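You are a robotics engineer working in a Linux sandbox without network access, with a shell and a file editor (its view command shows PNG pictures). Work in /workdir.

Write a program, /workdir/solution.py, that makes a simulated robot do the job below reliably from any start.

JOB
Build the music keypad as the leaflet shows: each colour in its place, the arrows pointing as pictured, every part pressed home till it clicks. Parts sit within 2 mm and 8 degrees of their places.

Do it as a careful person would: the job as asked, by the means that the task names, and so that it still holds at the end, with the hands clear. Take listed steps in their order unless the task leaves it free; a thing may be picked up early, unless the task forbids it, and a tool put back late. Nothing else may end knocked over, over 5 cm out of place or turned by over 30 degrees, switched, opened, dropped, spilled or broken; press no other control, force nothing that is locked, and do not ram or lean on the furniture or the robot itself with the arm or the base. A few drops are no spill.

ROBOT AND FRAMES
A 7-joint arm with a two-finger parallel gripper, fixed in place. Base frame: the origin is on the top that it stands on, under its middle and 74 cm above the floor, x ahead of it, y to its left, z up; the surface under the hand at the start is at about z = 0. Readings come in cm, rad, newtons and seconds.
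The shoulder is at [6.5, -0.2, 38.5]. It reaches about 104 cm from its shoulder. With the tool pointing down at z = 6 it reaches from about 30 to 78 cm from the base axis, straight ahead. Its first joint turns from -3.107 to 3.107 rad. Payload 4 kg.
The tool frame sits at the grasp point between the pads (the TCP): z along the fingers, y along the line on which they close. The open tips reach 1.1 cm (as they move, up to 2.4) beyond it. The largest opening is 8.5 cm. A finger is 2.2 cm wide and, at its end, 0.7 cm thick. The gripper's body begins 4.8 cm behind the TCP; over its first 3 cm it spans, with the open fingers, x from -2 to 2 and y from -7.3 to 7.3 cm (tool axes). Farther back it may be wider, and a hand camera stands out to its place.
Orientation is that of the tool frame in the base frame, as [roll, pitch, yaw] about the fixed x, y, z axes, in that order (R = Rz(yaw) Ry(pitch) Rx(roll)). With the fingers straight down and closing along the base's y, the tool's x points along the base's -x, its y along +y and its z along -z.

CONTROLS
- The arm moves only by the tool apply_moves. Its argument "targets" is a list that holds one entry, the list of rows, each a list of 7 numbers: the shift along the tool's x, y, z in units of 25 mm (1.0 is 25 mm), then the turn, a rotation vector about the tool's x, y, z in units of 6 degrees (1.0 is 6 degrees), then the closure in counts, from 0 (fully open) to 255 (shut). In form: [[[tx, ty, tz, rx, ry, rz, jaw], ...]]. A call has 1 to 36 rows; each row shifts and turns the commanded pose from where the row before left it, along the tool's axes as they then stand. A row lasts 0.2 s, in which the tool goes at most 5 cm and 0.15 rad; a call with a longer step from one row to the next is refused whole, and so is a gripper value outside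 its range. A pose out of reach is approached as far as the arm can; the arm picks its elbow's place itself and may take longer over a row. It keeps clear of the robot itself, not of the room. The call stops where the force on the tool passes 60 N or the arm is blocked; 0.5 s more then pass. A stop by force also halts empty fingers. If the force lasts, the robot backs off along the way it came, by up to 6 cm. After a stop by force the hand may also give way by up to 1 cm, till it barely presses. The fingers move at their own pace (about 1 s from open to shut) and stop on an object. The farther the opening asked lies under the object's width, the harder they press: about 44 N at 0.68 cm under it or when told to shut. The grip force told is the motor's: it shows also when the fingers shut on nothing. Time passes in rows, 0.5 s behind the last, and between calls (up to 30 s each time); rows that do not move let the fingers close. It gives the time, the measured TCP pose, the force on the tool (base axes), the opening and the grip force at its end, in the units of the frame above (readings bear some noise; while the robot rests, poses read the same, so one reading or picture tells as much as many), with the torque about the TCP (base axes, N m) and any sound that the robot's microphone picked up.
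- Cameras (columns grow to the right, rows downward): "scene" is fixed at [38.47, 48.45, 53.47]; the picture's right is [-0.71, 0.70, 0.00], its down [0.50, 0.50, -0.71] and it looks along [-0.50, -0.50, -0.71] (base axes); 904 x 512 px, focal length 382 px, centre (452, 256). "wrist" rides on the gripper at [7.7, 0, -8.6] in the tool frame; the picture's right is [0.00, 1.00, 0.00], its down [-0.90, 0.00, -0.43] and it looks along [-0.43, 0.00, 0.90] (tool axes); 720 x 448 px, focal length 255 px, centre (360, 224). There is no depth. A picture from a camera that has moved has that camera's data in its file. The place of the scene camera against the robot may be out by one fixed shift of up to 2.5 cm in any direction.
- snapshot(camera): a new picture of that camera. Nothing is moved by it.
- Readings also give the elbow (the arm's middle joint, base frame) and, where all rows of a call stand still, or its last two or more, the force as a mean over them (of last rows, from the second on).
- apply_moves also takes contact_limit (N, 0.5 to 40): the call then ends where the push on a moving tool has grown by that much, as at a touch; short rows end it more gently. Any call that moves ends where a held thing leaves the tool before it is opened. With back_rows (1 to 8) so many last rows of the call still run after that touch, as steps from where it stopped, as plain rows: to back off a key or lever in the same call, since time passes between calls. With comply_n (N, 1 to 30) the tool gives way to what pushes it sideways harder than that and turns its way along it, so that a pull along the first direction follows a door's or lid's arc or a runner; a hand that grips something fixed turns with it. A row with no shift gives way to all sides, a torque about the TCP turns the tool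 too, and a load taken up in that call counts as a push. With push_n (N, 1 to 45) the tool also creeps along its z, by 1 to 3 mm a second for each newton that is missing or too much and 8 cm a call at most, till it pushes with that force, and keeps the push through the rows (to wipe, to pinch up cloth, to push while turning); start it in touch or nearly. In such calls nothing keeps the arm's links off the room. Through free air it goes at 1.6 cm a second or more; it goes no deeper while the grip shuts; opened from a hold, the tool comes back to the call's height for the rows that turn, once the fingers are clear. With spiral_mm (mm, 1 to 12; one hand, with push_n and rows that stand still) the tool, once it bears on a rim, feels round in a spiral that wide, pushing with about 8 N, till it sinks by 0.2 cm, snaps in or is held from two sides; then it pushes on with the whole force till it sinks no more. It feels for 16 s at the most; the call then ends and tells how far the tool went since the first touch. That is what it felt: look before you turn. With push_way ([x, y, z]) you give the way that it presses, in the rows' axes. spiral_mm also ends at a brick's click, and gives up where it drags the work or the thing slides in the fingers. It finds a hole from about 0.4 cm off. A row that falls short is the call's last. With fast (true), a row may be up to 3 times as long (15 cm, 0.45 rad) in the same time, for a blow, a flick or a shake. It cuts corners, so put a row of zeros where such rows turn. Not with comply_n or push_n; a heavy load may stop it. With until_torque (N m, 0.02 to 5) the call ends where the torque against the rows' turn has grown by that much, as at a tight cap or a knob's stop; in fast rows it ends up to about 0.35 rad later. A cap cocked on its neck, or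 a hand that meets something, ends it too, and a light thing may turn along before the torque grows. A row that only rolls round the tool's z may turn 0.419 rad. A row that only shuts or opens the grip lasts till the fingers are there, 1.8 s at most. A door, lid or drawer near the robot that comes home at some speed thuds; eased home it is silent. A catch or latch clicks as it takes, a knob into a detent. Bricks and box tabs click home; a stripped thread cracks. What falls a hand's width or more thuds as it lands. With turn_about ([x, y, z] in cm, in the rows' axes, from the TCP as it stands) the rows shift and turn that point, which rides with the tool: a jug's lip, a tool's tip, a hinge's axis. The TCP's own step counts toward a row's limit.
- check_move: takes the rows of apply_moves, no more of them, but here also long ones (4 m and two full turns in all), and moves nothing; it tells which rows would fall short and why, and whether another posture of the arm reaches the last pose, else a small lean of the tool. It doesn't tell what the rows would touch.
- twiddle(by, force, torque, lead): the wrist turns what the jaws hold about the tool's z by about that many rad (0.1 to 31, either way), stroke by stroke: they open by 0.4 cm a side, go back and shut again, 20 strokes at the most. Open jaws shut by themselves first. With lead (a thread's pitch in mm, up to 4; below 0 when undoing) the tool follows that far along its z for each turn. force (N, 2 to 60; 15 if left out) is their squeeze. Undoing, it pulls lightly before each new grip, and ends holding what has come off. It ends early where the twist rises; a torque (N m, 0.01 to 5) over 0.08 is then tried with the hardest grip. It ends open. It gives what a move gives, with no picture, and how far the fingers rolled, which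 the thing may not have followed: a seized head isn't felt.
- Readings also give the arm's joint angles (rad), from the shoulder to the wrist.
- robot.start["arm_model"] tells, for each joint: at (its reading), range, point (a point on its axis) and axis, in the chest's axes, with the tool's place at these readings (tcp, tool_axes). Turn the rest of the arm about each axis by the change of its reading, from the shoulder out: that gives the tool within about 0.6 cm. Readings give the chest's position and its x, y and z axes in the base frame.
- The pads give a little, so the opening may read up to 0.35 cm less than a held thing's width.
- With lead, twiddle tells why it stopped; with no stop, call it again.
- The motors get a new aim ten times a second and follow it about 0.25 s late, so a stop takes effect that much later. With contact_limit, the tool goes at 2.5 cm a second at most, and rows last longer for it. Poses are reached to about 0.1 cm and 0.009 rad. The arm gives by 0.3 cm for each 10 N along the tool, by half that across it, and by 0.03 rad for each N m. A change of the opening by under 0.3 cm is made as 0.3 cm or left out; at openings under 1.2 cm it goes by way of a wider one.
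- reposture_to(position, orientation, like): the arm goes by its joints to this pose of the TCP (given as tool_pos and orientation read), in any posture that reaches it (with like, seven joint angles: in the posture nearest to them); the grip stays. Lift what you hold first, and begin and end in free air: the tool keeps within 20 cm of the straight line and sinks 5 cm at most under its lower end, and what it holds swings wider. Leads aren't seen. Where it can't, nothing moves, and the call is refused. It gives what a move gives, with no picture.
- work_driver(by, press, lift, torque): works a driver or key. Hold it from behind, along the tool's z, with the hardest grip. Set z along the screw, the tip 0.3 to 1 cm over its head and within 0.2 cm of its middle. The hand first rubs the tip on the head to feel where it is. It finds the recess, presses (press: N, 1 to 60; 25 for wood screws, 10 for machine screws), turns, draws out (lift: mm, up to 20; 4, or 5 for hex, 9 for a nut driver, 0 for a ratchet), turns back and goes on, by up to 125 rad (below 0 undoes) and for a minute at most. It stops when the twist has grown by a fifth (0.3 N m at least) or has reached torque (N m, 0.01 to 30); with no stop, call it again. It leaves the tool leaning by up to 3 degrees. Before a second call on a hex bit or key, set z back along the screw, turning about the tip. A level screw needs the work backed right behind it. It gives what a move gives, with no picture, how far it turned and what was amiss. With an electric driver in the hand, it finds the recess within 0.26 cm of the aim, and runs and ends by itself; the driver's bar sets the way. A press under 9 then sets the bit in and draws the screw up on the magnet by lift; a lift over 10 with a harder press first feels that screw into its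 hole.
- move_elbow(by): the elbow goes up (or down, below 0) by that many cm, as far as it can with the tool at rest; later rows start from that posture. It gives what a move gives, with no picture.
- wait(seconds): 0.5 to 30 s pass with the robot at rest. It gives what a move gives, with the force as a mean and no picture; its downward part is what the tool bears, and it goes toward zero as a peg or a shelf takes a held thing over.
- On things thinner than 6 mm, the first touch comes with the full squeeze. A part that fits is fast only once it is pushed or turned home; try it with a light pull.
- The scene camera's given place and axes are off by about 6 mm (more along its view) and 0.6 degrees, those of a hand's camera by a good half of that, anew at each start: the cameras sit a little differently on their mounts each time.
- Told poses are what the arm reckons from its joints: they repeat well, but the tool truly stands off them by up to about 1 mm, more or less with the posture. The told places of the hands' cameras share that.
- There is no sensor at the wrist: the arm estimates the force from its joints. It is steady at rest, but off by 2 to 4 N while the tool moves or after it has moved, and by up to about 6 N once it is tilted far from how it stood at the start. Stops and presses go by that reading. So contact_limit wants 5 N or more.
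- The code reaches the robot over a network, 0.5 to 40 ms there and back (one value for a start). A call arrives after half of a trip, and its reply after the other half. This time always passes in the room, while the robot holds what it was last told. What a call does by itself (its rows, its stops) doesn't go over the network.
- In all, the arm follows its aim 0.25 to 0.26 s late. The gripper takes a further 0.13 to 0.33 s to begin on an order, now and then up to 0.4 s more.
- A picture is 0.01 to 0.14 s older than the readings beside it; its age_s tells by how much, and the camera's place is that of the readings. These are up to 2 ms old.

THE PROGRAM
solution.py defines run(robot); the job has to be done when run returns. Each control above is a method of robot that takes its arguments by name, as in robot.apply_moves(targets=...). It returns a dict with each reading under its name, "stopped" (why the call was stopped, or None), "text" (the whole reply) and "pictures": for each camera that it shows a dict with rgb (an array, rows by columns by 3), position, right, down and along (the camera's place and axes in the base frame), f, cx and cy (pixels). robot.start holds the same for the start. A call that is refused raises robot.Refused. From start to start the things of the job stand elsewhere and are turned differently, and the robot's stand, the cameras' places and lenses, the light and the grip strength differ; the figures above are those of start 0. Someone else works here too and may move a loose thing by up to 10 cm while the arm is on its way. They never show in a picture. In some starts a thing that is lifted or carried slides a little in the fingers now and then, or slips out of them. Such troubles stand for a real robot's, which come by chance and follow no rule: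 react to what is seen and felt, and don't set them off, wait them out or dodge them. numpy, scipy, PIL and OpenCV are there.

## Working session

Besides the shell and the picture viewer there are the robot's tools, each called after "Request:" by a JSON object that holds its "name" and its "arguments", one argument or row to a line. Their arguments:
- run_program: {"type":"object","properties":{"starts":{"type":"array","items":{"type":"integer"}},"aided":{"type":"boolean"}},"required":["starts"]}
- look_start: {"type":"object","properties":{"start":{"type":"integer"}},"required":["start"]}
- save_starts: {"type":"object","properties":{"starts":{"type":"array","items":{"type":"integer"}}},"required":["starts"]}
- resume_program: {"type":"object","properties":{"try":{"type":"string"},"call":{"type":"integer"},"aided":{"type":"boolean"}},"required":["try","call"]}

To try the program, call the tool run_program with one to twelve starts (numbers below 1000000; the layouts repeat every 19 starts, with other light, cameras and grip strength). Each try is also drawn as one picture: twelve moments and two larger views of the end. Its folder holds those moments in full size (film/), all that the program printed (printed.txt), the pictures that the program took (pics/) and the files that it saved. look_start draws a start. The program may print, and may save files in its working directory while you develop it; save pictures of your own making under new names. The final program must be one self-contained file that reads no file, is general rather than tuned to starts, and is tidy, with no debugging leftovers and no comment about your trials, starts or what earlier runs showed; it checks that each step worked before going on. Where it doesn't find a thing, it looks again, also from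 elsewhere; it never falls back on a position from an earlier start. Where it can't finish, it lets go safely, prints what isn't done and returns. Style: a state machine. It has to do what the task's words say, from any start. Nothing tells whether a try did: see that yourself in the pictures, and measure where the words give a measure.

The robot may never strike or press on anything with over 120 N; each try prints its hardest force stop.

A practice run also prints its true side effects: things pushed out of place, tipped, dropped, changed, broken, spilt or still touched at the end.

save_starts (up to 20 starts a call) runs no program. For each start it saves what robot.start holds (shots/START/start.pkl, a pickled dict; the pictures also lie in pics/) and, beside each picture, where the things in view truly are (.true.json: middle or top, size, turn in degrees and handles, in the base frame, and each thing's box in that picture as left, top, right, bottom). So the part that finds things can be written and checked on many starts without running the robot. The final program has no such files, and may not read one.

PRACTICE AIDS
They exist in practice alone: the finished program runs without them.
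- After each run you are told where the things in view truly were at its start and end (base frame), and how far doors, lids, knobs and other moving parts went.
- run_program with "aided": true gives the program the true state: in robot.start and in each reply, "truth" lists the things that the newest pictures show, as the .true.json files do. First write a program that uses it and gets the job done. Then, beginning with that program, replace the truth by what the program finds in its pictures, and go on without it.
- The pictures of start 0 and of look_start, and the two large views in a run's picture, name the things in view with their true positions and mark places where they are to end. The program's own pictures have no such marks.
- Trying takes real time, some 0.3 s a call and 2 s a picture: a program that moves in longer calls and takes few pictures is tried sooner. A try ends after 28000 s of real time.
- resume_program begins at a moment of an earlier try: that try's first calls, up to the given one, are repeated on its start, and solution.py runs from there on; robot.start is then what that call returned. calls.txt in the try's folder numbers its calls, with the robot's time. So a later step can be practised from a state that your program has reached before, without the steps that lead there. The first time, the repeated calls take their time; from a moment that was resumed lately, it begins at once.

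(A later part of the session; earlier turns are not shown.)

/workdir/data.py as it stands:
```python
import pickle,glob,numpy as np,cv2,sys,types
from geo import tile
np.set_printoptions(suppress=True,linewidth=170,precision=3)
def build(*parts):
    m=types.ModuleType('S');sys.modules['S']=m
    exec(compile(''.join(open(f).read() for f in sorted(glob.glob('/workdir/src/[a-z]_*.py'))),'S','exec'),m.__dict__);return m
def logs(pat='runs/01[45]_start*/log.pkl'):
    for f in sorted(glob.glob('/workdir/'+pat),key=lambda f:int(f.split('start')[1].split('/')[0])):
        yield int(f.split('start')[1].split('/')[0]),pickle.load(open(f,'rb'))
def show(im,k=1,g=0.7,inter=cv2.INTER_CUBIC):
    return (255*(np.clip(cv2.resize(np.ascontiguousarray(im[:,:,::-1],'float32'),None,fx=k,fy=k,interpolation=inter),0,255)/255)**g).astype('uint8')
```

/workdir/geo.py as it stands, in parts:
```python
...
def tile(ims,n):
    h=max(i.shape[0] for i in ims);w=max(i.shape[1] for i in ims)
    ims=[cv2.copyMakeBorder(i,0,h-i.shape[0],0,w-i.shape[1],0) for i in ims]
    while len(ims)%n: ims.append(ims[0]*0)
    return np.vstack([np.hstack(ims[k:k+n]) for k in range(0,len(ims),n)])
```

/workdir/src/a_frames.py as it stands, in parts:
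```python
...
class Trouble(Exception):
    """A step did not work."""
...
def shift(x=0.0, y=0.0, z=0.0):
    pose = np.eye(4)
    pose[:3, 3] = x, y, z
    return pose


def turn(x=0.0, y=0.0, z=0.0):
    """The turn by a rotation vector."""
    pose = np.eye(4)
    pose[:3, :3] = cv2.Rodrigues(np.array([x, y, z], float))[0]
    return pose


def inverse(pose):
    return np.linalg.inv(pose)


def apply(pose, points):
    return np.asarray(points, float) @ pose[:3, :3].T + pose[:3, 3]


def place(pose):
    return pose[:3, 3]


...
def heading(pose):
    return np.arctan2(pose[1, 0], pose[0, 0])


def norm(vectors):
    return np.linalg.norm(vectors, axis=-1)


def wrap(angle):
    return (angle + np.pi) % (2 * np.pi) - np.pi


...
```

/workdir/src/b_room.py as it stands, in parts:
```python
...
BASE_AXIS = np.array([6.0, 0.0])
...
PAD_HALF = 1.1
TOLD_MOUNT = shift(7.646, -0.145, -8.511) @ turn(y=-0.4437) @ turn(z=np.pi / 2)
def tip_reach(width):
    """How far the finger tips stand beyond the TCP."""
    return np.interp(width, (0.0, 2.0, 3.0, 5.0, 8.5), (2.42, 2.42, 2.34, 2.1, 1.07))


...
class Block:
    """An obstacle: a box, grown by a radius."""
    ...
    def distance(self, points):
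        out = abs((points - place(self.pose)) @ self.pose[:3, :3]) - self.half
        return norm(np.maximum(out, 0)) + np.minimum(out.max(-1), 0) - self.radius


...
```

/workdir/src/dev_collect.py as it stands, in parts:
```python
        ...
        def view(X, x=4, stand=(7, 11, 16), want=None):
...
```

View /workdir/v/a.png

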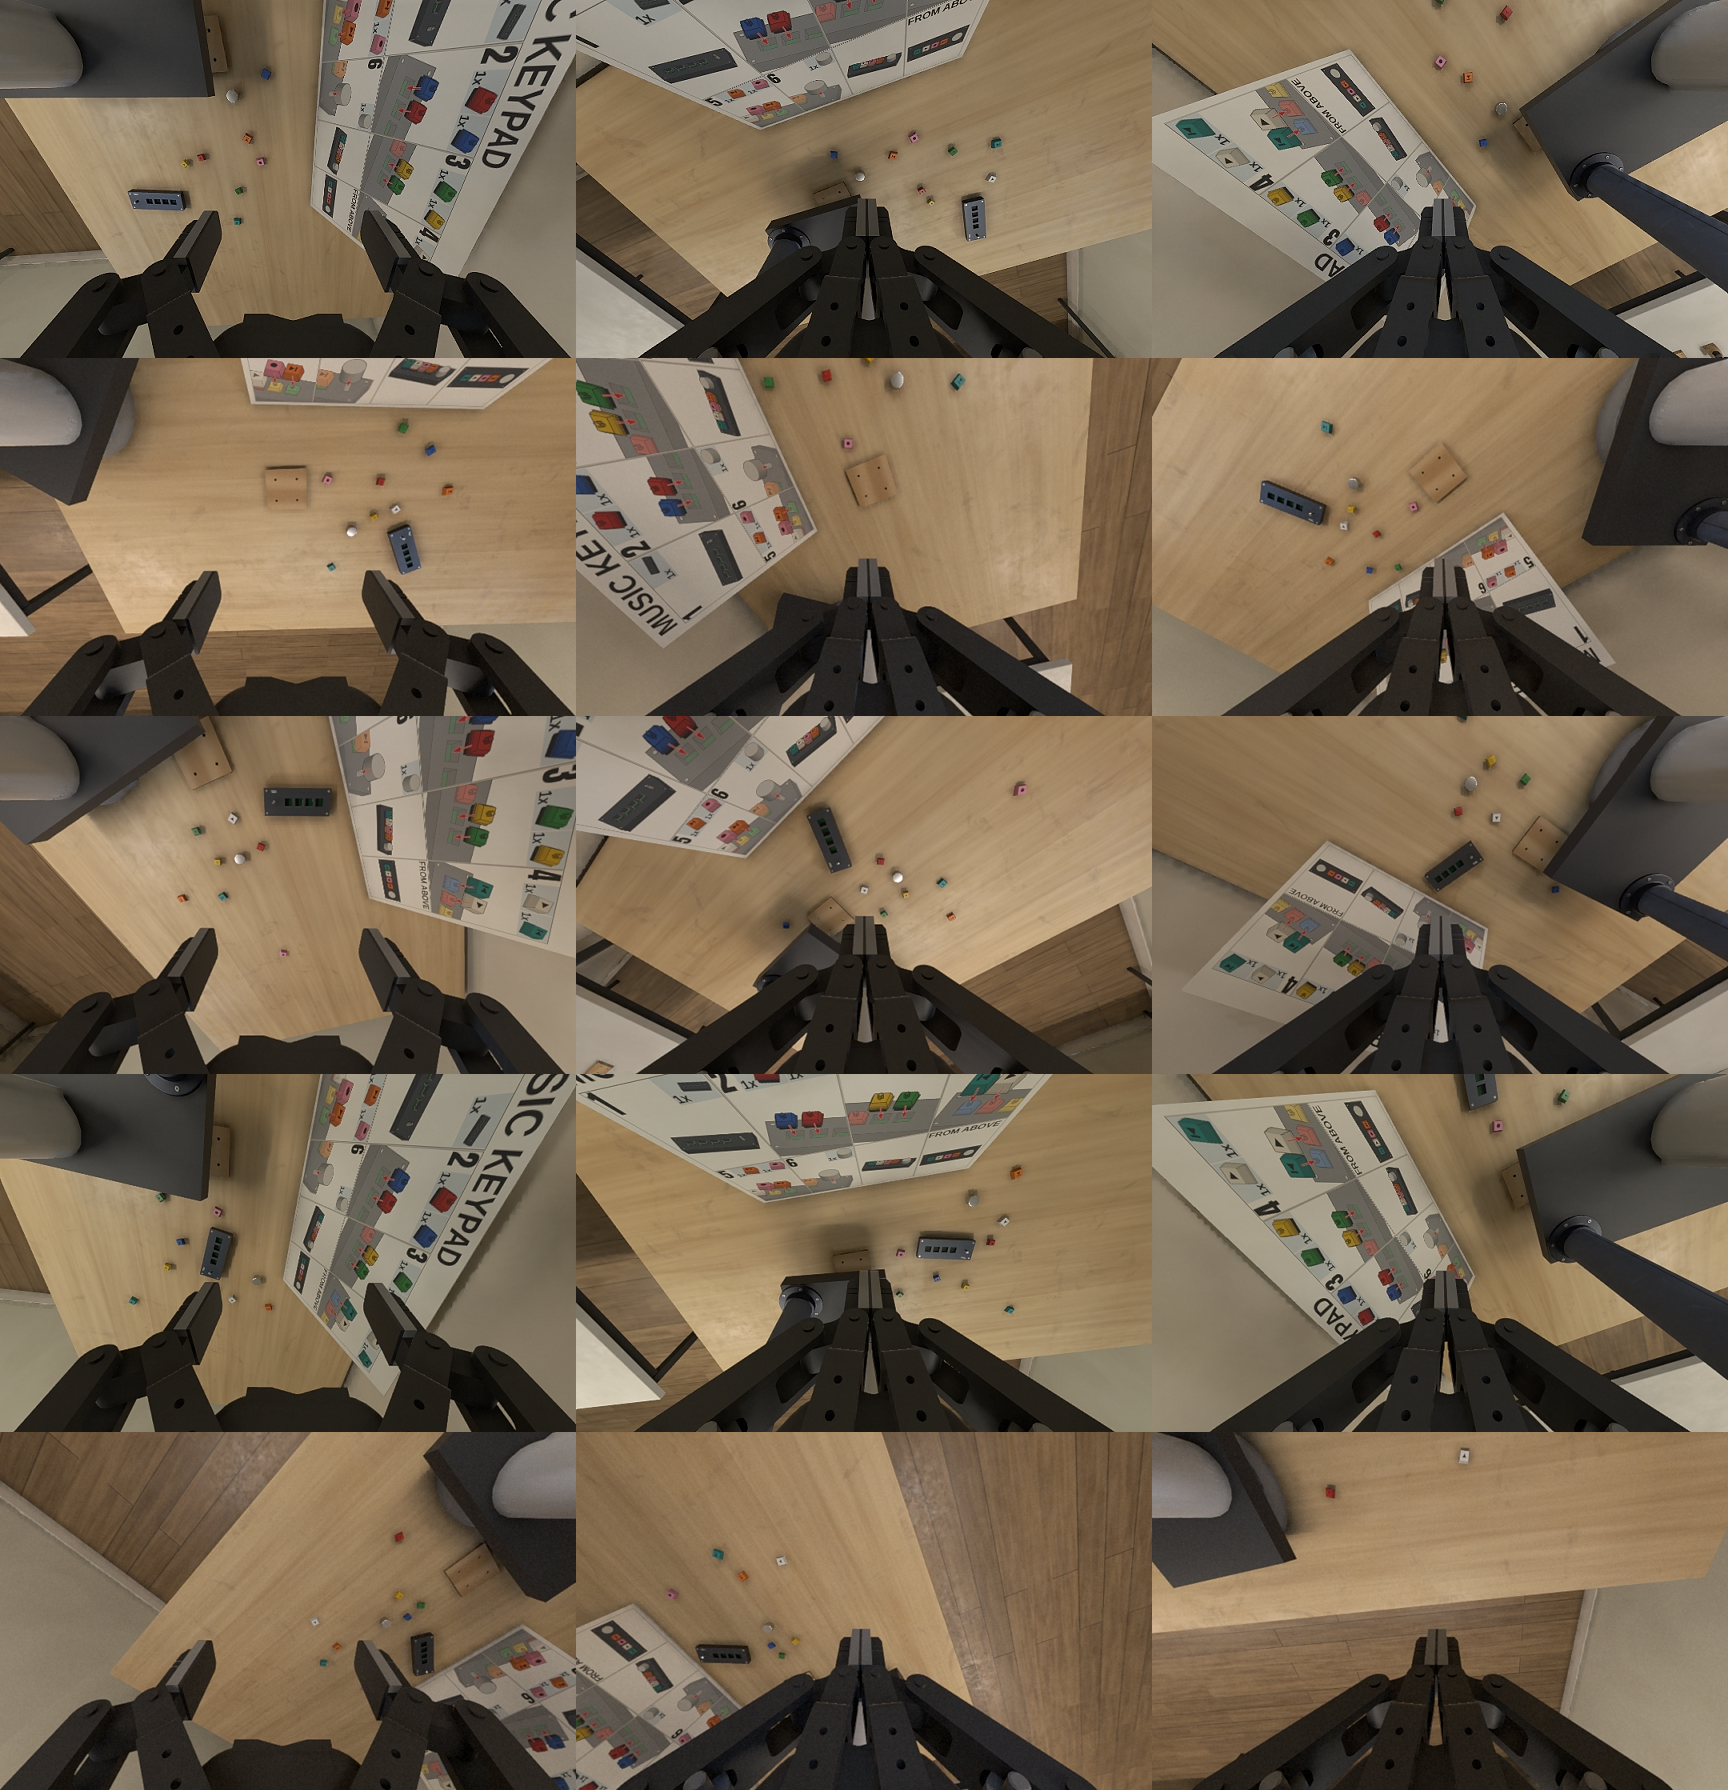

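```bash
cd /workdir; cat > src/c_view.py <<'E'


# ---------------------------------------------------------------------------------- pictures

WOOD = np.array([143.0, 113.0, 77.0])   # the table's colour in white light
# Colours by how they differ from the wood: hue (degrees), its tolerance, the least strength.
HUES = {'red': (15, 23, 0.35), 'pink': (62, 24, 0.24), 'blue': (120, 22, 0.6),
        'teal': (159, 15, 0.4), 'green': (203, 29, 0.3), 'yellow': (-86, 22, 0.3),
        'orange': (-37, 27, 0.24), 'grey': (120, 32, 0.14)}


def chroma(rgb):
    logs = np.log(rgb + 8)
    return logs[..., (0, 2)] - logs[..., 1:2]


def ramp(values, middle, width):
    return np.clip(0.5 + (values - middle) / width, 0, 1).astype(np.float32)


def blur(image, sigma):
    return cv2.GaussianBlur(image, (0, 0), sigma)


class View:
    """A wrist picture with the camera's pose."""

    def __init__(self, picture, width):
        self.rgb = picture['rgb'].astype(np.float32)
        self.focal = picture['f']
        self.centre = np.array([picture['cx'], picture['cy']]) - 0.5
        self.told = shift(*picture['position'])
        axes = np.array([picture['right'], picture['down'], picture['along']]).T
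        self.told[:3, :3] = Rotation.from_matrix(axes).as_matrix()
        self.tool = self.told @ inverse(TOLD_MOUNT)
        self.width = width
        self.set_mount(np.eye(4))

    def set_mount(self, mount):
        """Takes the correction from the camera's told pose to its true one."""
        self.camera = self.told @ mount
        self.eye = place(self.camera)

    def project(self, points):
        local = (np.asarray(points) - self.eye) @ self.camera[:3, :3]
        return local[..., :2] / np.maximum(local[..., 2:], 1e-3) * self.focal + self.centre

    def ground(self, pixel, height):
        """The point at that height which a pixel shows."""
        ray = self.camera[:3, :3] @ np.r_[pixel - self.centre, self.focal]
        return self.eye + ray * (height - self.eye[2]) / min(ray[2], -1e-3)

    def scale(self, point):
        """Pixels for each cm at that point."""
        return self.focal / max((point - self.eye) @ self.camera[:3, 2], 1e-3)

    def sample(self, image, pixels):
        """The image's values at an array of pixels; zero outside it."""
        grid = np.clip(pixels, -1e4, 1e4).astype(np.float32).reshape(len(pixels), -1, 2)
        values = cv2.remap(image, grid, None, cv2.INTER_LINEAR)
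        return values.reshape(pixels.shape[:-1] + image.shape[2:])

    def mask_hand(self, margin):
        """Marks where the picture is free of the hand, with a margin in pixels."""
        tip, half = tip_reach(self.width), self.width / 2
        pad = [(PAD_HALF, y, z) for y in (half, half + 0.75) for z in (tip, tip - 3.8)]
        finger = [(1.4, half + 0.8, tip - 2.0), (1.4, half + 3.2, tip - 4.6), (1.4, 7.0, -7.0),
                  (2.0, half + 0.4, tip - 3.4), (2.0, 1.0, -7.0)]
        mask = np.ones(self.rgb.shape[:2], np.uint8)
        for corners, side in itertools.product((pad, finger), (-1, 1)):
            solid = np.vstack([np.multiply(corners, (x, side, 1)) for x in (-1, 1)])
            outline = np.clip(self.project(apply(self.tool, solid)), -3000, 3000)
            cv2.fillConvexPoly(mask, cv2.convexHull(outline.round().astype(np.int32)), 0)
        mask[int(0.87 * len(mask)):] = 0
        self.free = cv2.erode(mask, np.ones((2 * margin + 1,) * 2, np.uint8)).astype(np.float32)

    def sort_colours(self, wood):
        """Rates each pixel's likeness to each colour, against the table around it."""
        soft = blur(self.rgb, 0.7)
        woody = (norm(chroma(soft) - chroma(wood)) < 0.12) & (soft[..., 1] > 0.4 * wood[1])
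        weighted = np.dstack([soft, np.ones_like(self.free)]) * (woody * self.free)[..., None]
        size = self.free.shape[::-1]
        sums = blur(cv2.resize(weighted, None, fx=0.125, fy=0.125, interpolation=cv2.INTER_AREA), 3)
        local = cv2.resize((sums[..., :3] + 0.02 * wood) / (sums[..., 3:] + 0.02), size)
        even = (soft / local * WOOD).astype(np.float32)
        tint = chroma(even) - chroma(WOOD)
        strength, hue = norm(tint), np.degrees(np.arctan2(tint[..., 1], tint[..., 0]))
        self.light = np.log((even + 8) / (WOOD + 8)).mean(-1).astype(np.float32)
        self.colour = {
            name: ramp(strength, least, 0.5 * least) * ramp(-abs((hue - middle + 180) % 360 - 180), -spread, 8)
            for name, (middle, spread, least) in HUES.items()}
        self.colour['dark'] = ramp(-self.light, 0.45, 0.3) * ramp(tint[..., 1] - tint[..., 0], 0.1, 0.15)
        self.colour['grey'] *= ramp(-strength, -0.6, 0.15) * ramp(self.light, -0.55, 0.3)
        self.colour['wood'] = ramp(-strength, -0.14, 0.1)

    def hidden(self, point, blocks):
        """Whether one of the blocks stands between the camera and the point."""
        sight = np.linspace(point, self.eye, 60)
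        return any((block.distance(sight) + block.radius).min() < 0.3 for block in blocks)


def table_colour(views):
    """The commonest wood-like colour in the views."""
    pixels = np.vstack([blur(view.rgb, 1.5)[view.free > 0][::7] for view in views])
    pixels = pixels[pixels[:, 1] > 0.8 * np.median(pixels[:, 1])]
    tints = chroma(pixels)
    centre = chroma(WOOD)
    for reach in (0.2, 0.15, 0.1, 0.07, 0.05, 0.05):
        near = norm(tints - centre) < reach
        if not near.any():
            raise Trouble('the table is not in sight')
        centre = np.median(tints[near], axis=0)
    return np.median(pixels[near], axis=0)
E
cat > t2.py <<'E'
from data import *
import time
S=build()
ims=[]
COL=dict(red=(0,0,255),pink=(200,120,255),blue=(255,0,0),teal=(200,200,0),green=(0,200,0),yellow=(0,255,255),orange=(0,140,255),grey=(230,230,230),dark=(90,60,60),wood=(40,70,90))
for s,L in logs():
    vs=[S.View(e['pic'],e['width']) for e in L if e['tag']=='survey']
    for v in vs: v.mask_hand(12)
    w=S.table_colour(vs);t=time.time()
    for v in vs: v.sort_colours(w)
    print(s,w,S.chroma(w),round(time.time()-t,2))
    if s in (0,1,3,5,12):
        for v in vs:
            ims.append(cv2.resize((np.clip(sum(v.colour[k][...,None]*np.array(c) for k,c in COL.items()),0,255)*(0.3+0.7*v.free[...,None])).astype('uint8'),None,fx=.8,fy=.8,interpolation=cv2.INTER_AREA))
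cv2.imwrite('v/a.png',tile(ims,3))
E
python3 t2.py
```

```text
0 [128.011 104.603  72.577] [ 0.189 -0.335] 0.41
1 [145.182 114.174  78.074] [ 0.226 -0.35 ] 0.4
2 [154.37  122.258  77.937] [ 0.22  -0.416] 0.38
3 [136.411 108.546  74.601] [ 0.214 -0.344] 0.39
4 [130.336 102.422  68.081] [ 0.225 -0.373] 0.37
5 [132.986 107.279  70.735] [ 0.201 -0.381] 0.38
6 [168.035 130.937  86.169] [ 0.237 -0.389] 0.35
7 [131.035 106.593  74.278] [ 0.193 -0.331] 0.38
8 [180.376 128.918  77.793] [ 0.319 -0.467] 0.36
9 [145.014 115.138  79.953] [ 0.217 -0.337] 0.36
10 [126.51   99.764  70.569] [ 0.222 -0.316] 0.29
11 [143.336 110.032  72.651] [ 0.249 -0.381] 0.27
12 [141.179 110.848  75.967] [ 0.227 -0.347] 0.32
13 [154.111 119.752  80.075] [ 0.238 -0.372] 0.27
14 [157.787 123.207  83.854] [ 0.234 -0.357] 0.27
15 [125.479  99.399  69.011] [ 0.217 -0.333] 0.26
16 [119.273  93.255  62.589] [ 0.229 -0.361] 0.34
17 [133.349 106.748  69.725] [ 0.208 -0.39 ] 0.36
18 [130.985 106.371  78.479] [ 0.195 -0.28 ] 0.36
28 [160.295 129.517  87.231] [ 0.202 -0.367] 0.36
```

View /workdir/v/a.png

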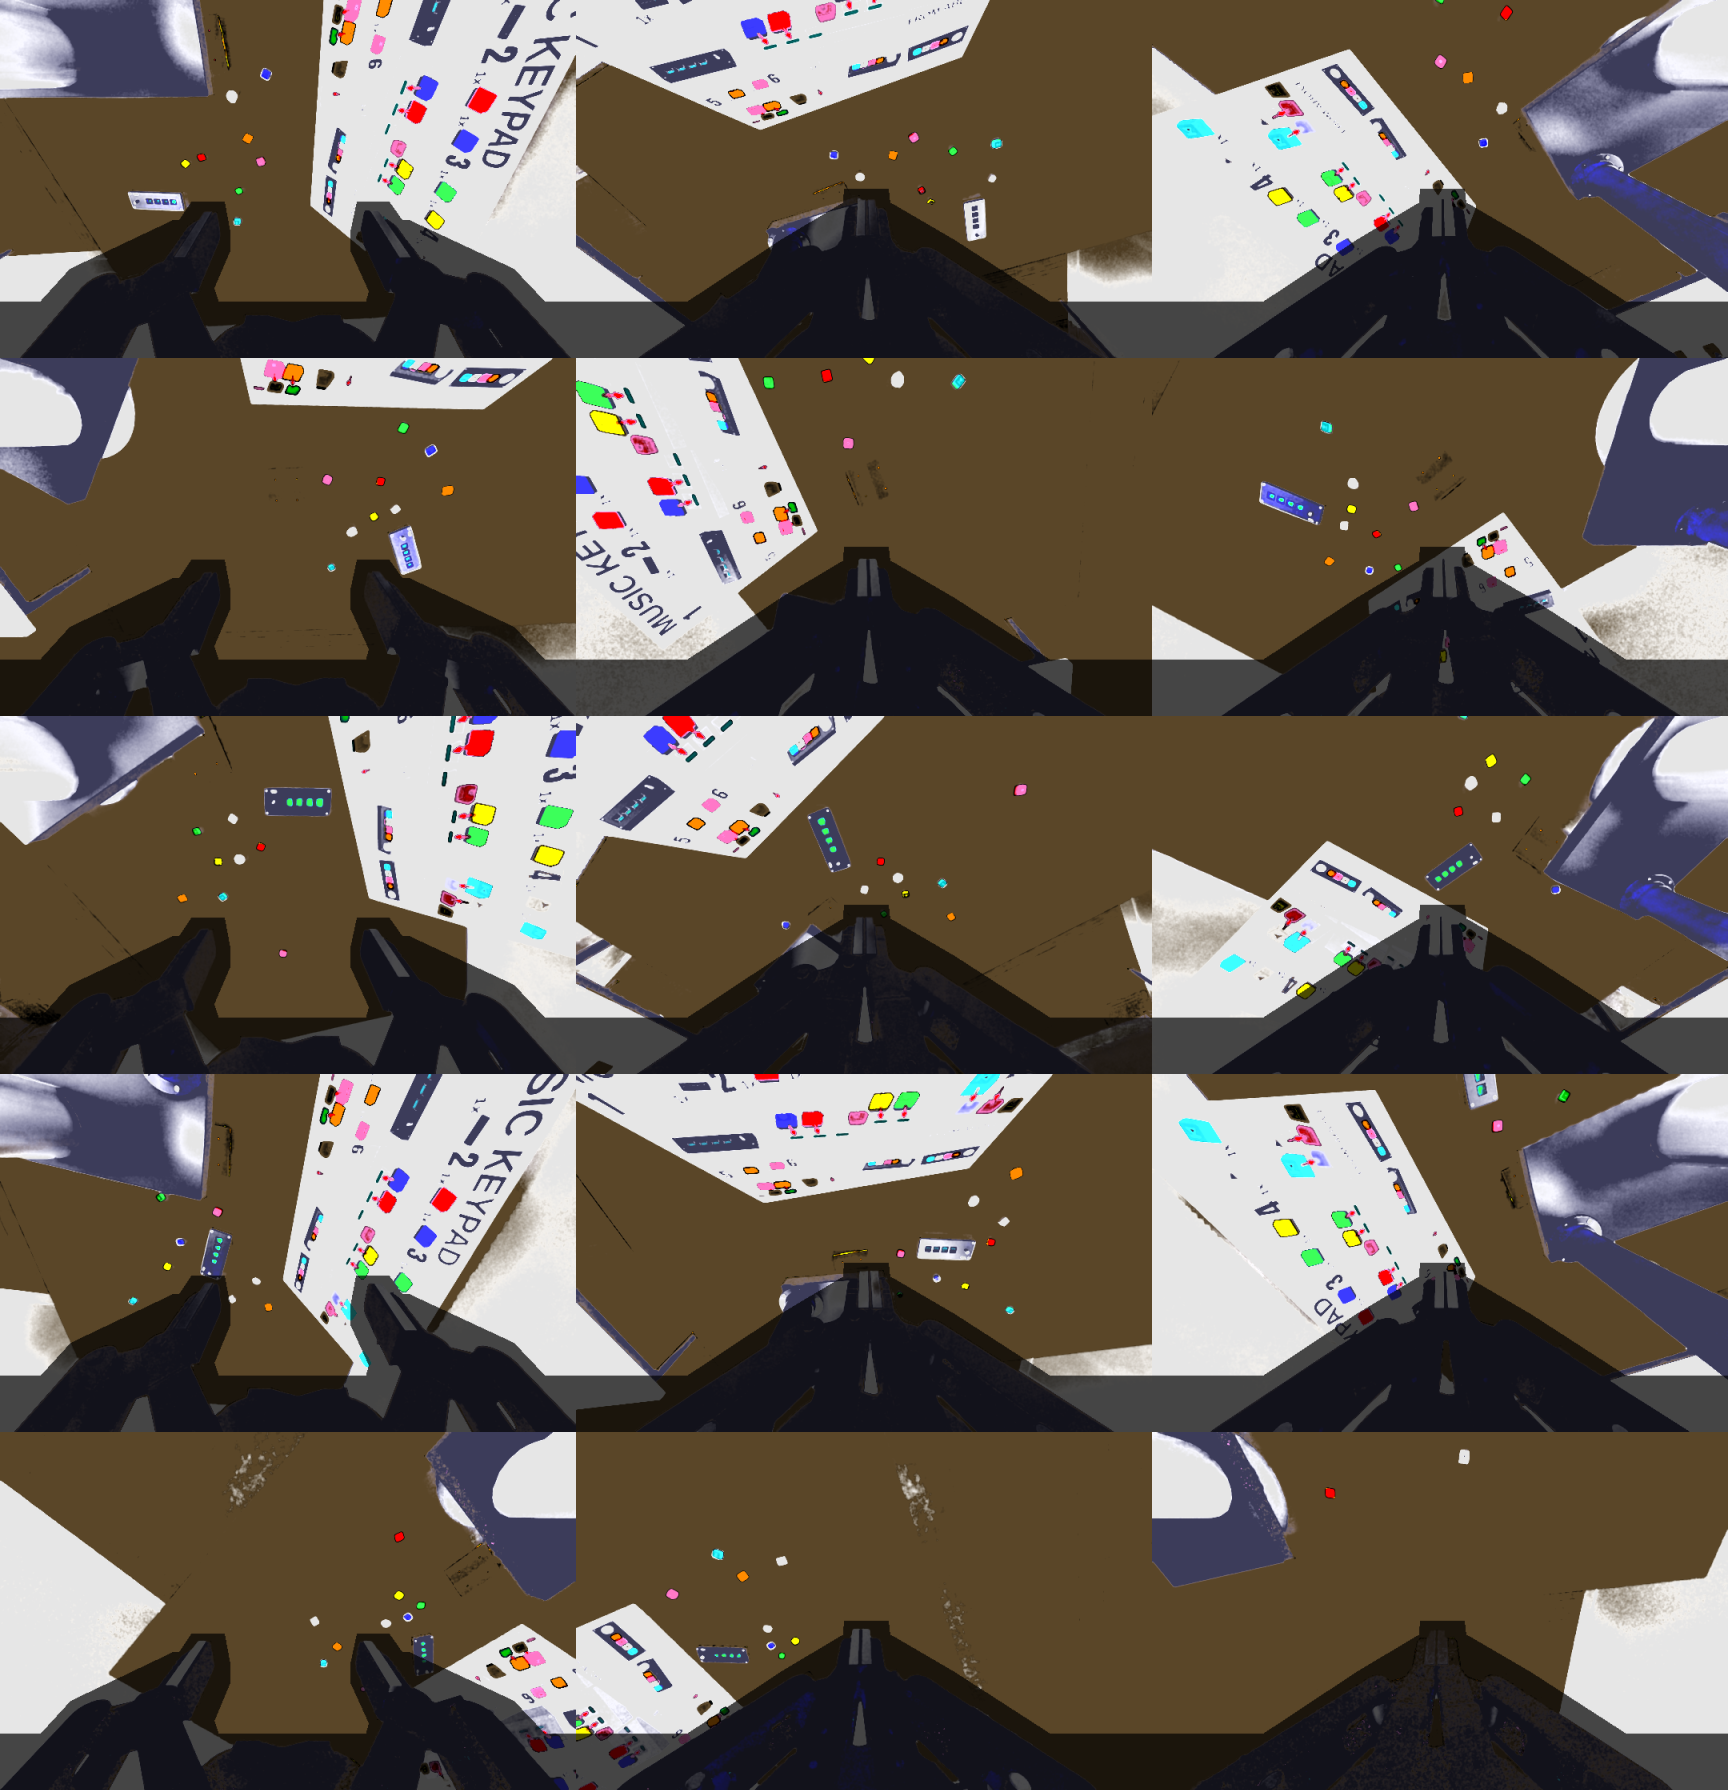

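```bash
cd /workdir; cat > src/d_find.py <<'E'


# ---------------------------------------------------------------------------- finding things

SHEET = shift(y=-9.65) @ turn(x=np.radians(63))     # the printed sheet in the leaflet's frame
SHEET_MARKS = {
    'pink': [(-16.5, 7.3), (-11.3, 12.7)], 'orange': [(-13.5, 6.7), (-15.3, 12.7)],
    'dark': [(-15, 19.5)], 'blue': [(-6.3, 20.6)], 'red': [(-3.7, 20.3)], 'teal': [(13.6, 20.6)],
    'yellow': [(3.7, 20.8)], 'green': [(6.3, 20.4)],
    'grey': [(s, t) for s in (-20, -10, 0, 10, 20) for t in (1, 15)] + [(10, 6), (-4, 6), (-20, 8), (20, 8)]}
CASE_HALF, CASE_TOP = (6.2, 2.4), 1.7
SOCKETS = -4.1 + 1.905 * np.arange(4)
SHAFT, SHAFT_TOP = 4.4, 2.8


def flat_pose(x, y, yaw):
    return shift(x, y) @ turn(z=yaw)


def level_grid(xs, ys, height):
    return np.dstack([*np.meshgrid(xs, ys, indexing='ij'), np.full((len(xs), len(ys)), height)])


def find_leaflet(views):
    """The leaflet's pose by the colours on its sheet, or None."""
    marks = [(colour, apply(SHEET, (s, t, 0))) for colour, spots in SHEET_MARKS.items() for s, t in spots]
    marks += [('wood', np.array([x, y, 0])) for x in (-20, -10, 0, 10, 20) for y in (-11, -16)]
    axis, pad = np.arange(-115.0, 116), 27
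    votes = []
    for colour, point in marks:
        alike = seen = 0
        for view in views:
            pixels = view.project(level_grid(axis, axis, point[2]))
            alike = alike + view.sample(view.colour[colour] * view.free, pixels)
            seen = seen + view.sample(view.free, pixels)
        gain = 0.3 if colour in ('grey', 'wood') else 3.0
        votes.append(((gain + 1) * alike - seen) / np.maximum(seen, 1))
    best, size = (6.5, None), len(axis) - 2 * pad
    for yaw in np.radians(np.arange(0, 360, 2)):
        corners = (apply(turn(z=yaw), [point for _, point in marks])[:, :2].round() + pad).astype(int)
        total = sum(vote[i:i + size, j:j + size] for vote, (i, j) in zip(votes, corners))
        i, j = np.unravel_index(total.argmax(), total.shape)
        if total[i, j] > best[0]:
            best = total[i, j], flat_pose(axis[i + pad], axis[j + pad], yaw)
    find_leaflet.score = best[0]
    return best[1]


def leaflet_blocks(leaflet):
    """The leaflet on its prop, and the wall behind it."""
    return [Block(leaflet @ SHEET @ shift(0, 14.85, -3), (21, 14.9, 3), 1.5),
            Block(leaflet @ shift(y=58), (300, 50, 300), 1.0)]


def on_table(leaflet, point):
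    """Whether a point lies on the part of the table that is worked on."""
    x, y, _ = apply(inverse(leaflet), point)
    return -50 < x < 55 and -64 < y < 0 and norm(point[:2] - BASE_AXIS) < 90


@dataclass
class Spot:
    """A patch of one colour that is about as large as a part."""
    colour: str
    point: np.ndarray
    score: float


def find_spots(view, colour):
    count, labels, boxes, centres = cv2.connectedComponentsWithStats(
        (view.colour[colour] * view.free > 0.5).astype(np.uint8))
    spots = []
    for label in range(1, count):
        point = view.ground(centres[label], 0.9)
        scale = view.scale(point)
        area, length = boxes[label, 4] / scale ** 2, boxes[label, 2:4].max() / scale
        if not 0.7 < area < 13 or length > 6 or boxes[label, 4] < 12:
            continue
        angles = np.arange(24) * np.pi / 12
        circle = np.c_[np.cos(angles), np.sin(angles)]
        ring = centres[label] + circle * (0.5 * length + 0.7) * scale
        alone = view.sample(view.colour['wood'], ring).mean()
        core = centres[label] + circle * 0.3 * scale
        others = max(view.sample(view.colour[name], core).mean() for name in HUES if name != colour)
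        if others < 0.6 or colour != 'grey':
            spots.append(Spot(colour, point, min(1, area / 1.8) * (0.3 + 0.7 * alone)))
    return spots


def guess_case(view, allowed):
    """The rough pose of the case, as a slab on bare wood with a row of dark sockets, or None."""
    step = 0.25
    middle = view.ground(np.array([view.centre[0], 0.6 * view.centre[1]]), CASE_TOP)
    axis = np.arange(-1, 1, step / min(70, 2.2 * view.eye[2])) * min(70, 2.2 * view.eye[2])
    pixels = view.project(level_grid(middle[0] + axis, middle[1] + axis, CASE_TOP))
    solid = view.sample((1 - 2 * view.colour['wood']) * view.free, pixels)
    light = view.sample(view.light, pixels)
    x, y, _ = level_grid(*[np.arange(-34, 35) * step] * 2, 0).transpose(2, 0, 1)
    fits, yaws = [], np.radians(np.arange(0, 180, 6))
    for yaw in yaws:
        along, across = x * np.cos(yaw) + y * np.sin(yaw), y * np.cos(yaw) - x * np.sin(yaw)
        out = np.maximum(abs(along) - CASE_HALF[0], abs(across) - CASE_HALF[1])
        slab, ring = out < 0, (out > 0.3) & (out < 1.9)
        fits.append(cv2.filter2D(solid, -1, (slab / slab.sum() - ring / ring.sum()).astype(np.float32)) / 2)
    fit, turned = np.max(fits, axis=0), np.argmax(fits, axis=0)
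    peaks = np.argwhere((fit > 0.55) & (fit == ndimage.maximum_filter(fit, 21)))
    for i, j in sorted(peaks, key=lambda peak: -fit[tuple(peak)]):
        pose = flat_pose(middle[0] + axis[i], middle[1] + axis[j], yaws[turned[i, j]])
        if allowed(place(pose) + (0, 0, CASE_TOP)):
            guess_case.score = fit[i, j]
            return pose
    return None
E
cat > t2.py <<'E'
from data import *
import time
S=build()
CN={'white key cap':'grey','volume knob':'grey'}
for s,L in logs():
    es=[e for e in L if e['tag']=='survey']
    vs=[S.View(e['pic'],e['width']) for e in es]
    for v in vs: v.mask_hand(12)
    w=S.table_colour(vs)
    for v in vs: v.sort_colours(w)
    T={}
    for e in L[::-1]: T.update(e['truth'])
    t=time.time();lf=S.find_leaflet(vs);t=time.time()-t
    tl=T.get('keypad leaflet')
    if lf is None: print(s,'no leaflet');continue
    print(s,'leaf',round(float(S.find_leaflet.score),1),(lf[:2,3]-tl['centre'][:2]).round(1) if tl else lf[:2,3],np.degrees(S.wrap(S.heading(lf)-np.radians(tl['yaw']))).round() if tl else 0,end=' ')
    B=S.leaflet_blocks(lf)[:1]+S.STAND
    c=T.get('keypad case');o=[]
    for v in vs:
        t=time.time();g=S.guess_case(v,lambda p:S.on_table(lf,p) and not v.hidden(p,B));t=time.time()-t
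        if g is not None: o.append((round(float(S.guess_case.score),2),float(S.norm(g[:2,3]-c['centre'][:2]).round(1)),float(np.degrees(S.wrap(2*(S.heading(g)-np.radians(c['yaw'])))/2).round())))
    print('case',o,round(t,2))
    sp=[p for v in vs for k in S.HUES for p in S.find_spots(v,k) if S.on_table(lf,p.point) and not v.hidden(p.point,B)]
    ok=set();o=[]
    for n,tt in T.items():
        if 'key ' in n or 'knob' in n:
            m=[i for i,p in enumerate(sp) if p.colour==CN.get(n,n.split()[0]) and S.norm(p.point[:2]-tt['centre'][:2])<2]
            ok|=set(m);b=max([sp[i].score for i in m],default=0)
            if b<0.85:o.append((n,round(float(b),2)))
    print('    weak',o,'false',[(p.colour,round(float(p.score),2),int(S.norm(p.point[:2]-c['centre'][:2]))) for i,p in enumerate(sp) if i not in ok and (S.norm(p.point[:2]-c['centre'][:2])>6)])
E
python3 t2.py
```

```text
0 leaf 33.0 [-0.1  0.8] 1.0 case [(0.93, 0.7, 3.0), (0.97, 0.8, 3.0)] 0.5
    weak [] false [('grey', 0.72, 53)]
1 leaf 33.6 [-0.3  0.3] 1.0 case [(0.93, 0.4, 2.0), (0.99, 0.2, 2.0)] 0.51
    weak [] false [('grey', 0.4, 18)]
2 leaf 31.2 [-0.4  1. ] 0.0 case [(0.98, 0.8, -1.0), (0.98, 0.6, -1.0), (0.96, 0.7, -1.0)] 0.48
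    weak [] false []
3 leaf 37.2 [-0.1  0.3] -2.0 case [(0.94, 0.2, -3.0), (0.94, 0.4, -3.0), (0.91, 0.3, -3.0)] 0.62
    weak [] false [('grey', 0.41, 23), ('grey', 0.69, 15)]
4 leaf 19.0 [ 0.1 -1.2] -0.0 case [(0.96, 0.5, 1.0), (0.95, 0.6, 1.0), (0.58, 0.4, 1.0)] 0.68
    weak [] false []
5 leaf 33.6 [-0.2  0.8] 2.0 case [(0.85, 1.0, 1.0), (0.98, 0.5, 1.0)] 0.7
    weak [('blue key switch', 0.74)] false [('yellow', 0.42, 22), ('grey', 1.0, 8)]
6 leaf 23.5 [ 0.4 -0.1] 1.0 case [(0.94, 0.2, -3.0)] 0.72
    weak [] false []
7 leaf 30.6 [-0.2  0.6] 0.0 case [(0.97, 0.2, 3.0), (0.74, 0.2, 3.0), (0.94, 0.1, 3.0)] 0.73
    weak [] false []
8 leaf 13.5 [-1.2 -1. ] -0.0 case [(0.91, 1.1, 2.0), (0.92, 0.9, 2.0), (0.96, 0.9, 2.0)] 0.83
    weak [] false [('grey', 0.39, 29), ('grey', 0.91, 32), ('grey', 0.36, 44)]
9 leaf 18.0 [56. 60.] 0 case [(0.95, 0.8, 2.0), (0.93, 0.3, 2.0)] 0.63
    weak [] false []
10 leaf 25.4 [-0.2  1. ] -0.0 case [(0.96, 0.6, 0.0), (0.99, 0.5, 0.0)] 0.44
    weak [('blue key switch', 0.68)] false [('grey', 0.5, 30), ('grey', 0.64, 30), ('grey', 0.74, 48), ('grey', 0.72, 46)]
11 leaf 35.9 [ 0.1 -0.1] 0.0 case [(0.95, 0.3, -2.0), (0.96, 0.0, -2.0), (0.92, 0.3, -2.0)] 0.58
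    weak [] false [('grey', 0.77, 22)]
12 leaf 20.2 [ 0.6 -0.9] -1.0 case [(0.89, 0.6, 3.0)] 0.5
    weak [] false [('grey', 0.3, 6)]
13 leaf 26.2 [-0.2  0.2] 0.0 case [(0.95, 0.3, 2.0)] 0.44
    weak [('orange key cap', 0.0)] false [('orange', 0.66, 24)]
14 leaf 30.0 [-0.4  0. ] 0.0 case [(0.97, 0.1, 1.0)] 0.58
    weak [] false [('grey', 0.75, 28)]
15 leaf 21.6 [ 0.1 -0.1] 1.0 case [(0.94, 0.6, 3.0), (0.69, 0.4, -3.0), (0.96, 0.4, 3.0)] 0.67
    weak [] false [('orange', 0.46, 37), ('orange', 0.59, 37), ('grey', 0.69, 47)]
16 leaf 35.7 [-0.4  0.4] 1.0 case [(0.92, 0.3, -3.0), (0.96, 0.2, -3.0)] 0.62
    weak [] false [('red', 0.34, 26)]
17 leaf 9.7 [0.8 0.6] 2.0 case [(0.96, 0.4, 0.0)] 0.44
    weak [] false [('grey', 0.67, 17)]
18 leaf 30.4 [0.1 0.4] -0.0 case [(0.97, 0.3, 0.0), (0.97, 0.4, 0.0), (0.96, 0.3, 0.0)] 0.51
    weak [] false [('grey', 0.69, 60)]
28 leaf 8.3 [ 1.3 -4.5] -19.0 case [(0.73, 0.8, 2.0), (0.95, 0.5, 2.0)] 0.46
    weak [] false [('grey', 0.45, 22)]
```

```bash
cd /workdir; cat > t3.py <<'E'
from data import *
S=build();ims=[];crops=[]
CN={'white key cap':'grey','volume knob':'grey'}
for s,L in logs():
    es=[e for e in L if e['tag']=='survey']
    vs=[S.View(e['pic'],e['width']) for e in es]
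    for v in vs: v.mask_hand(12)
    w=S.table_colour(vs)
    for v in vs: v.sort_colours(w)
    T={}
    for e in L[::-1]: T.update(e['truth'])
    lf=S.find_leaflet(vs);B=S.leaflet_blocks(lf)[:1]+S.STAND;c=T.get('keypad case')
    for v in vs:
        if s in(28,17,13):
            im=show(v.rgb,1,.85);cv2.polylines(im,[np.clip(v.project(S.apply(lf@S.SHEET,[(-21,0,0),(21,0,0),(21,15,0),(-21,15,0)])),-3e3,3e3).astype('int32')],True,(0,255,0));ims.append(cv2.resize(im,None,fx=.8,fy=.8))
        for k in S.HUES:
            for p in S.find_spots(v,k):
                if S.on_table(lf,p.point) and not v.hidden(p.point,B) and S.norm(p.point[:2]-c['centre'][:2])>6 and not any(p.colour==CN.get(n,n.split()[0]) and S.norm(p.point[:2]-tt['centre'][:2])<2 for n,tt in T.items()):
                    im=show(cv2.getRectSubPix(v.rgb,(72,72),tuple(v.project(p.point))),2);cv2.putText(im,f'{s} {k} {p.score:.2f}',(2,12),0,.45,(0,255,0));crops.append(im)
cv2.imwrite('v/a.png',tile([tile(ims,3),tile(crops,12)],1)[:1074+300])
E
python3 t3.py
```

```text
(no output)
```

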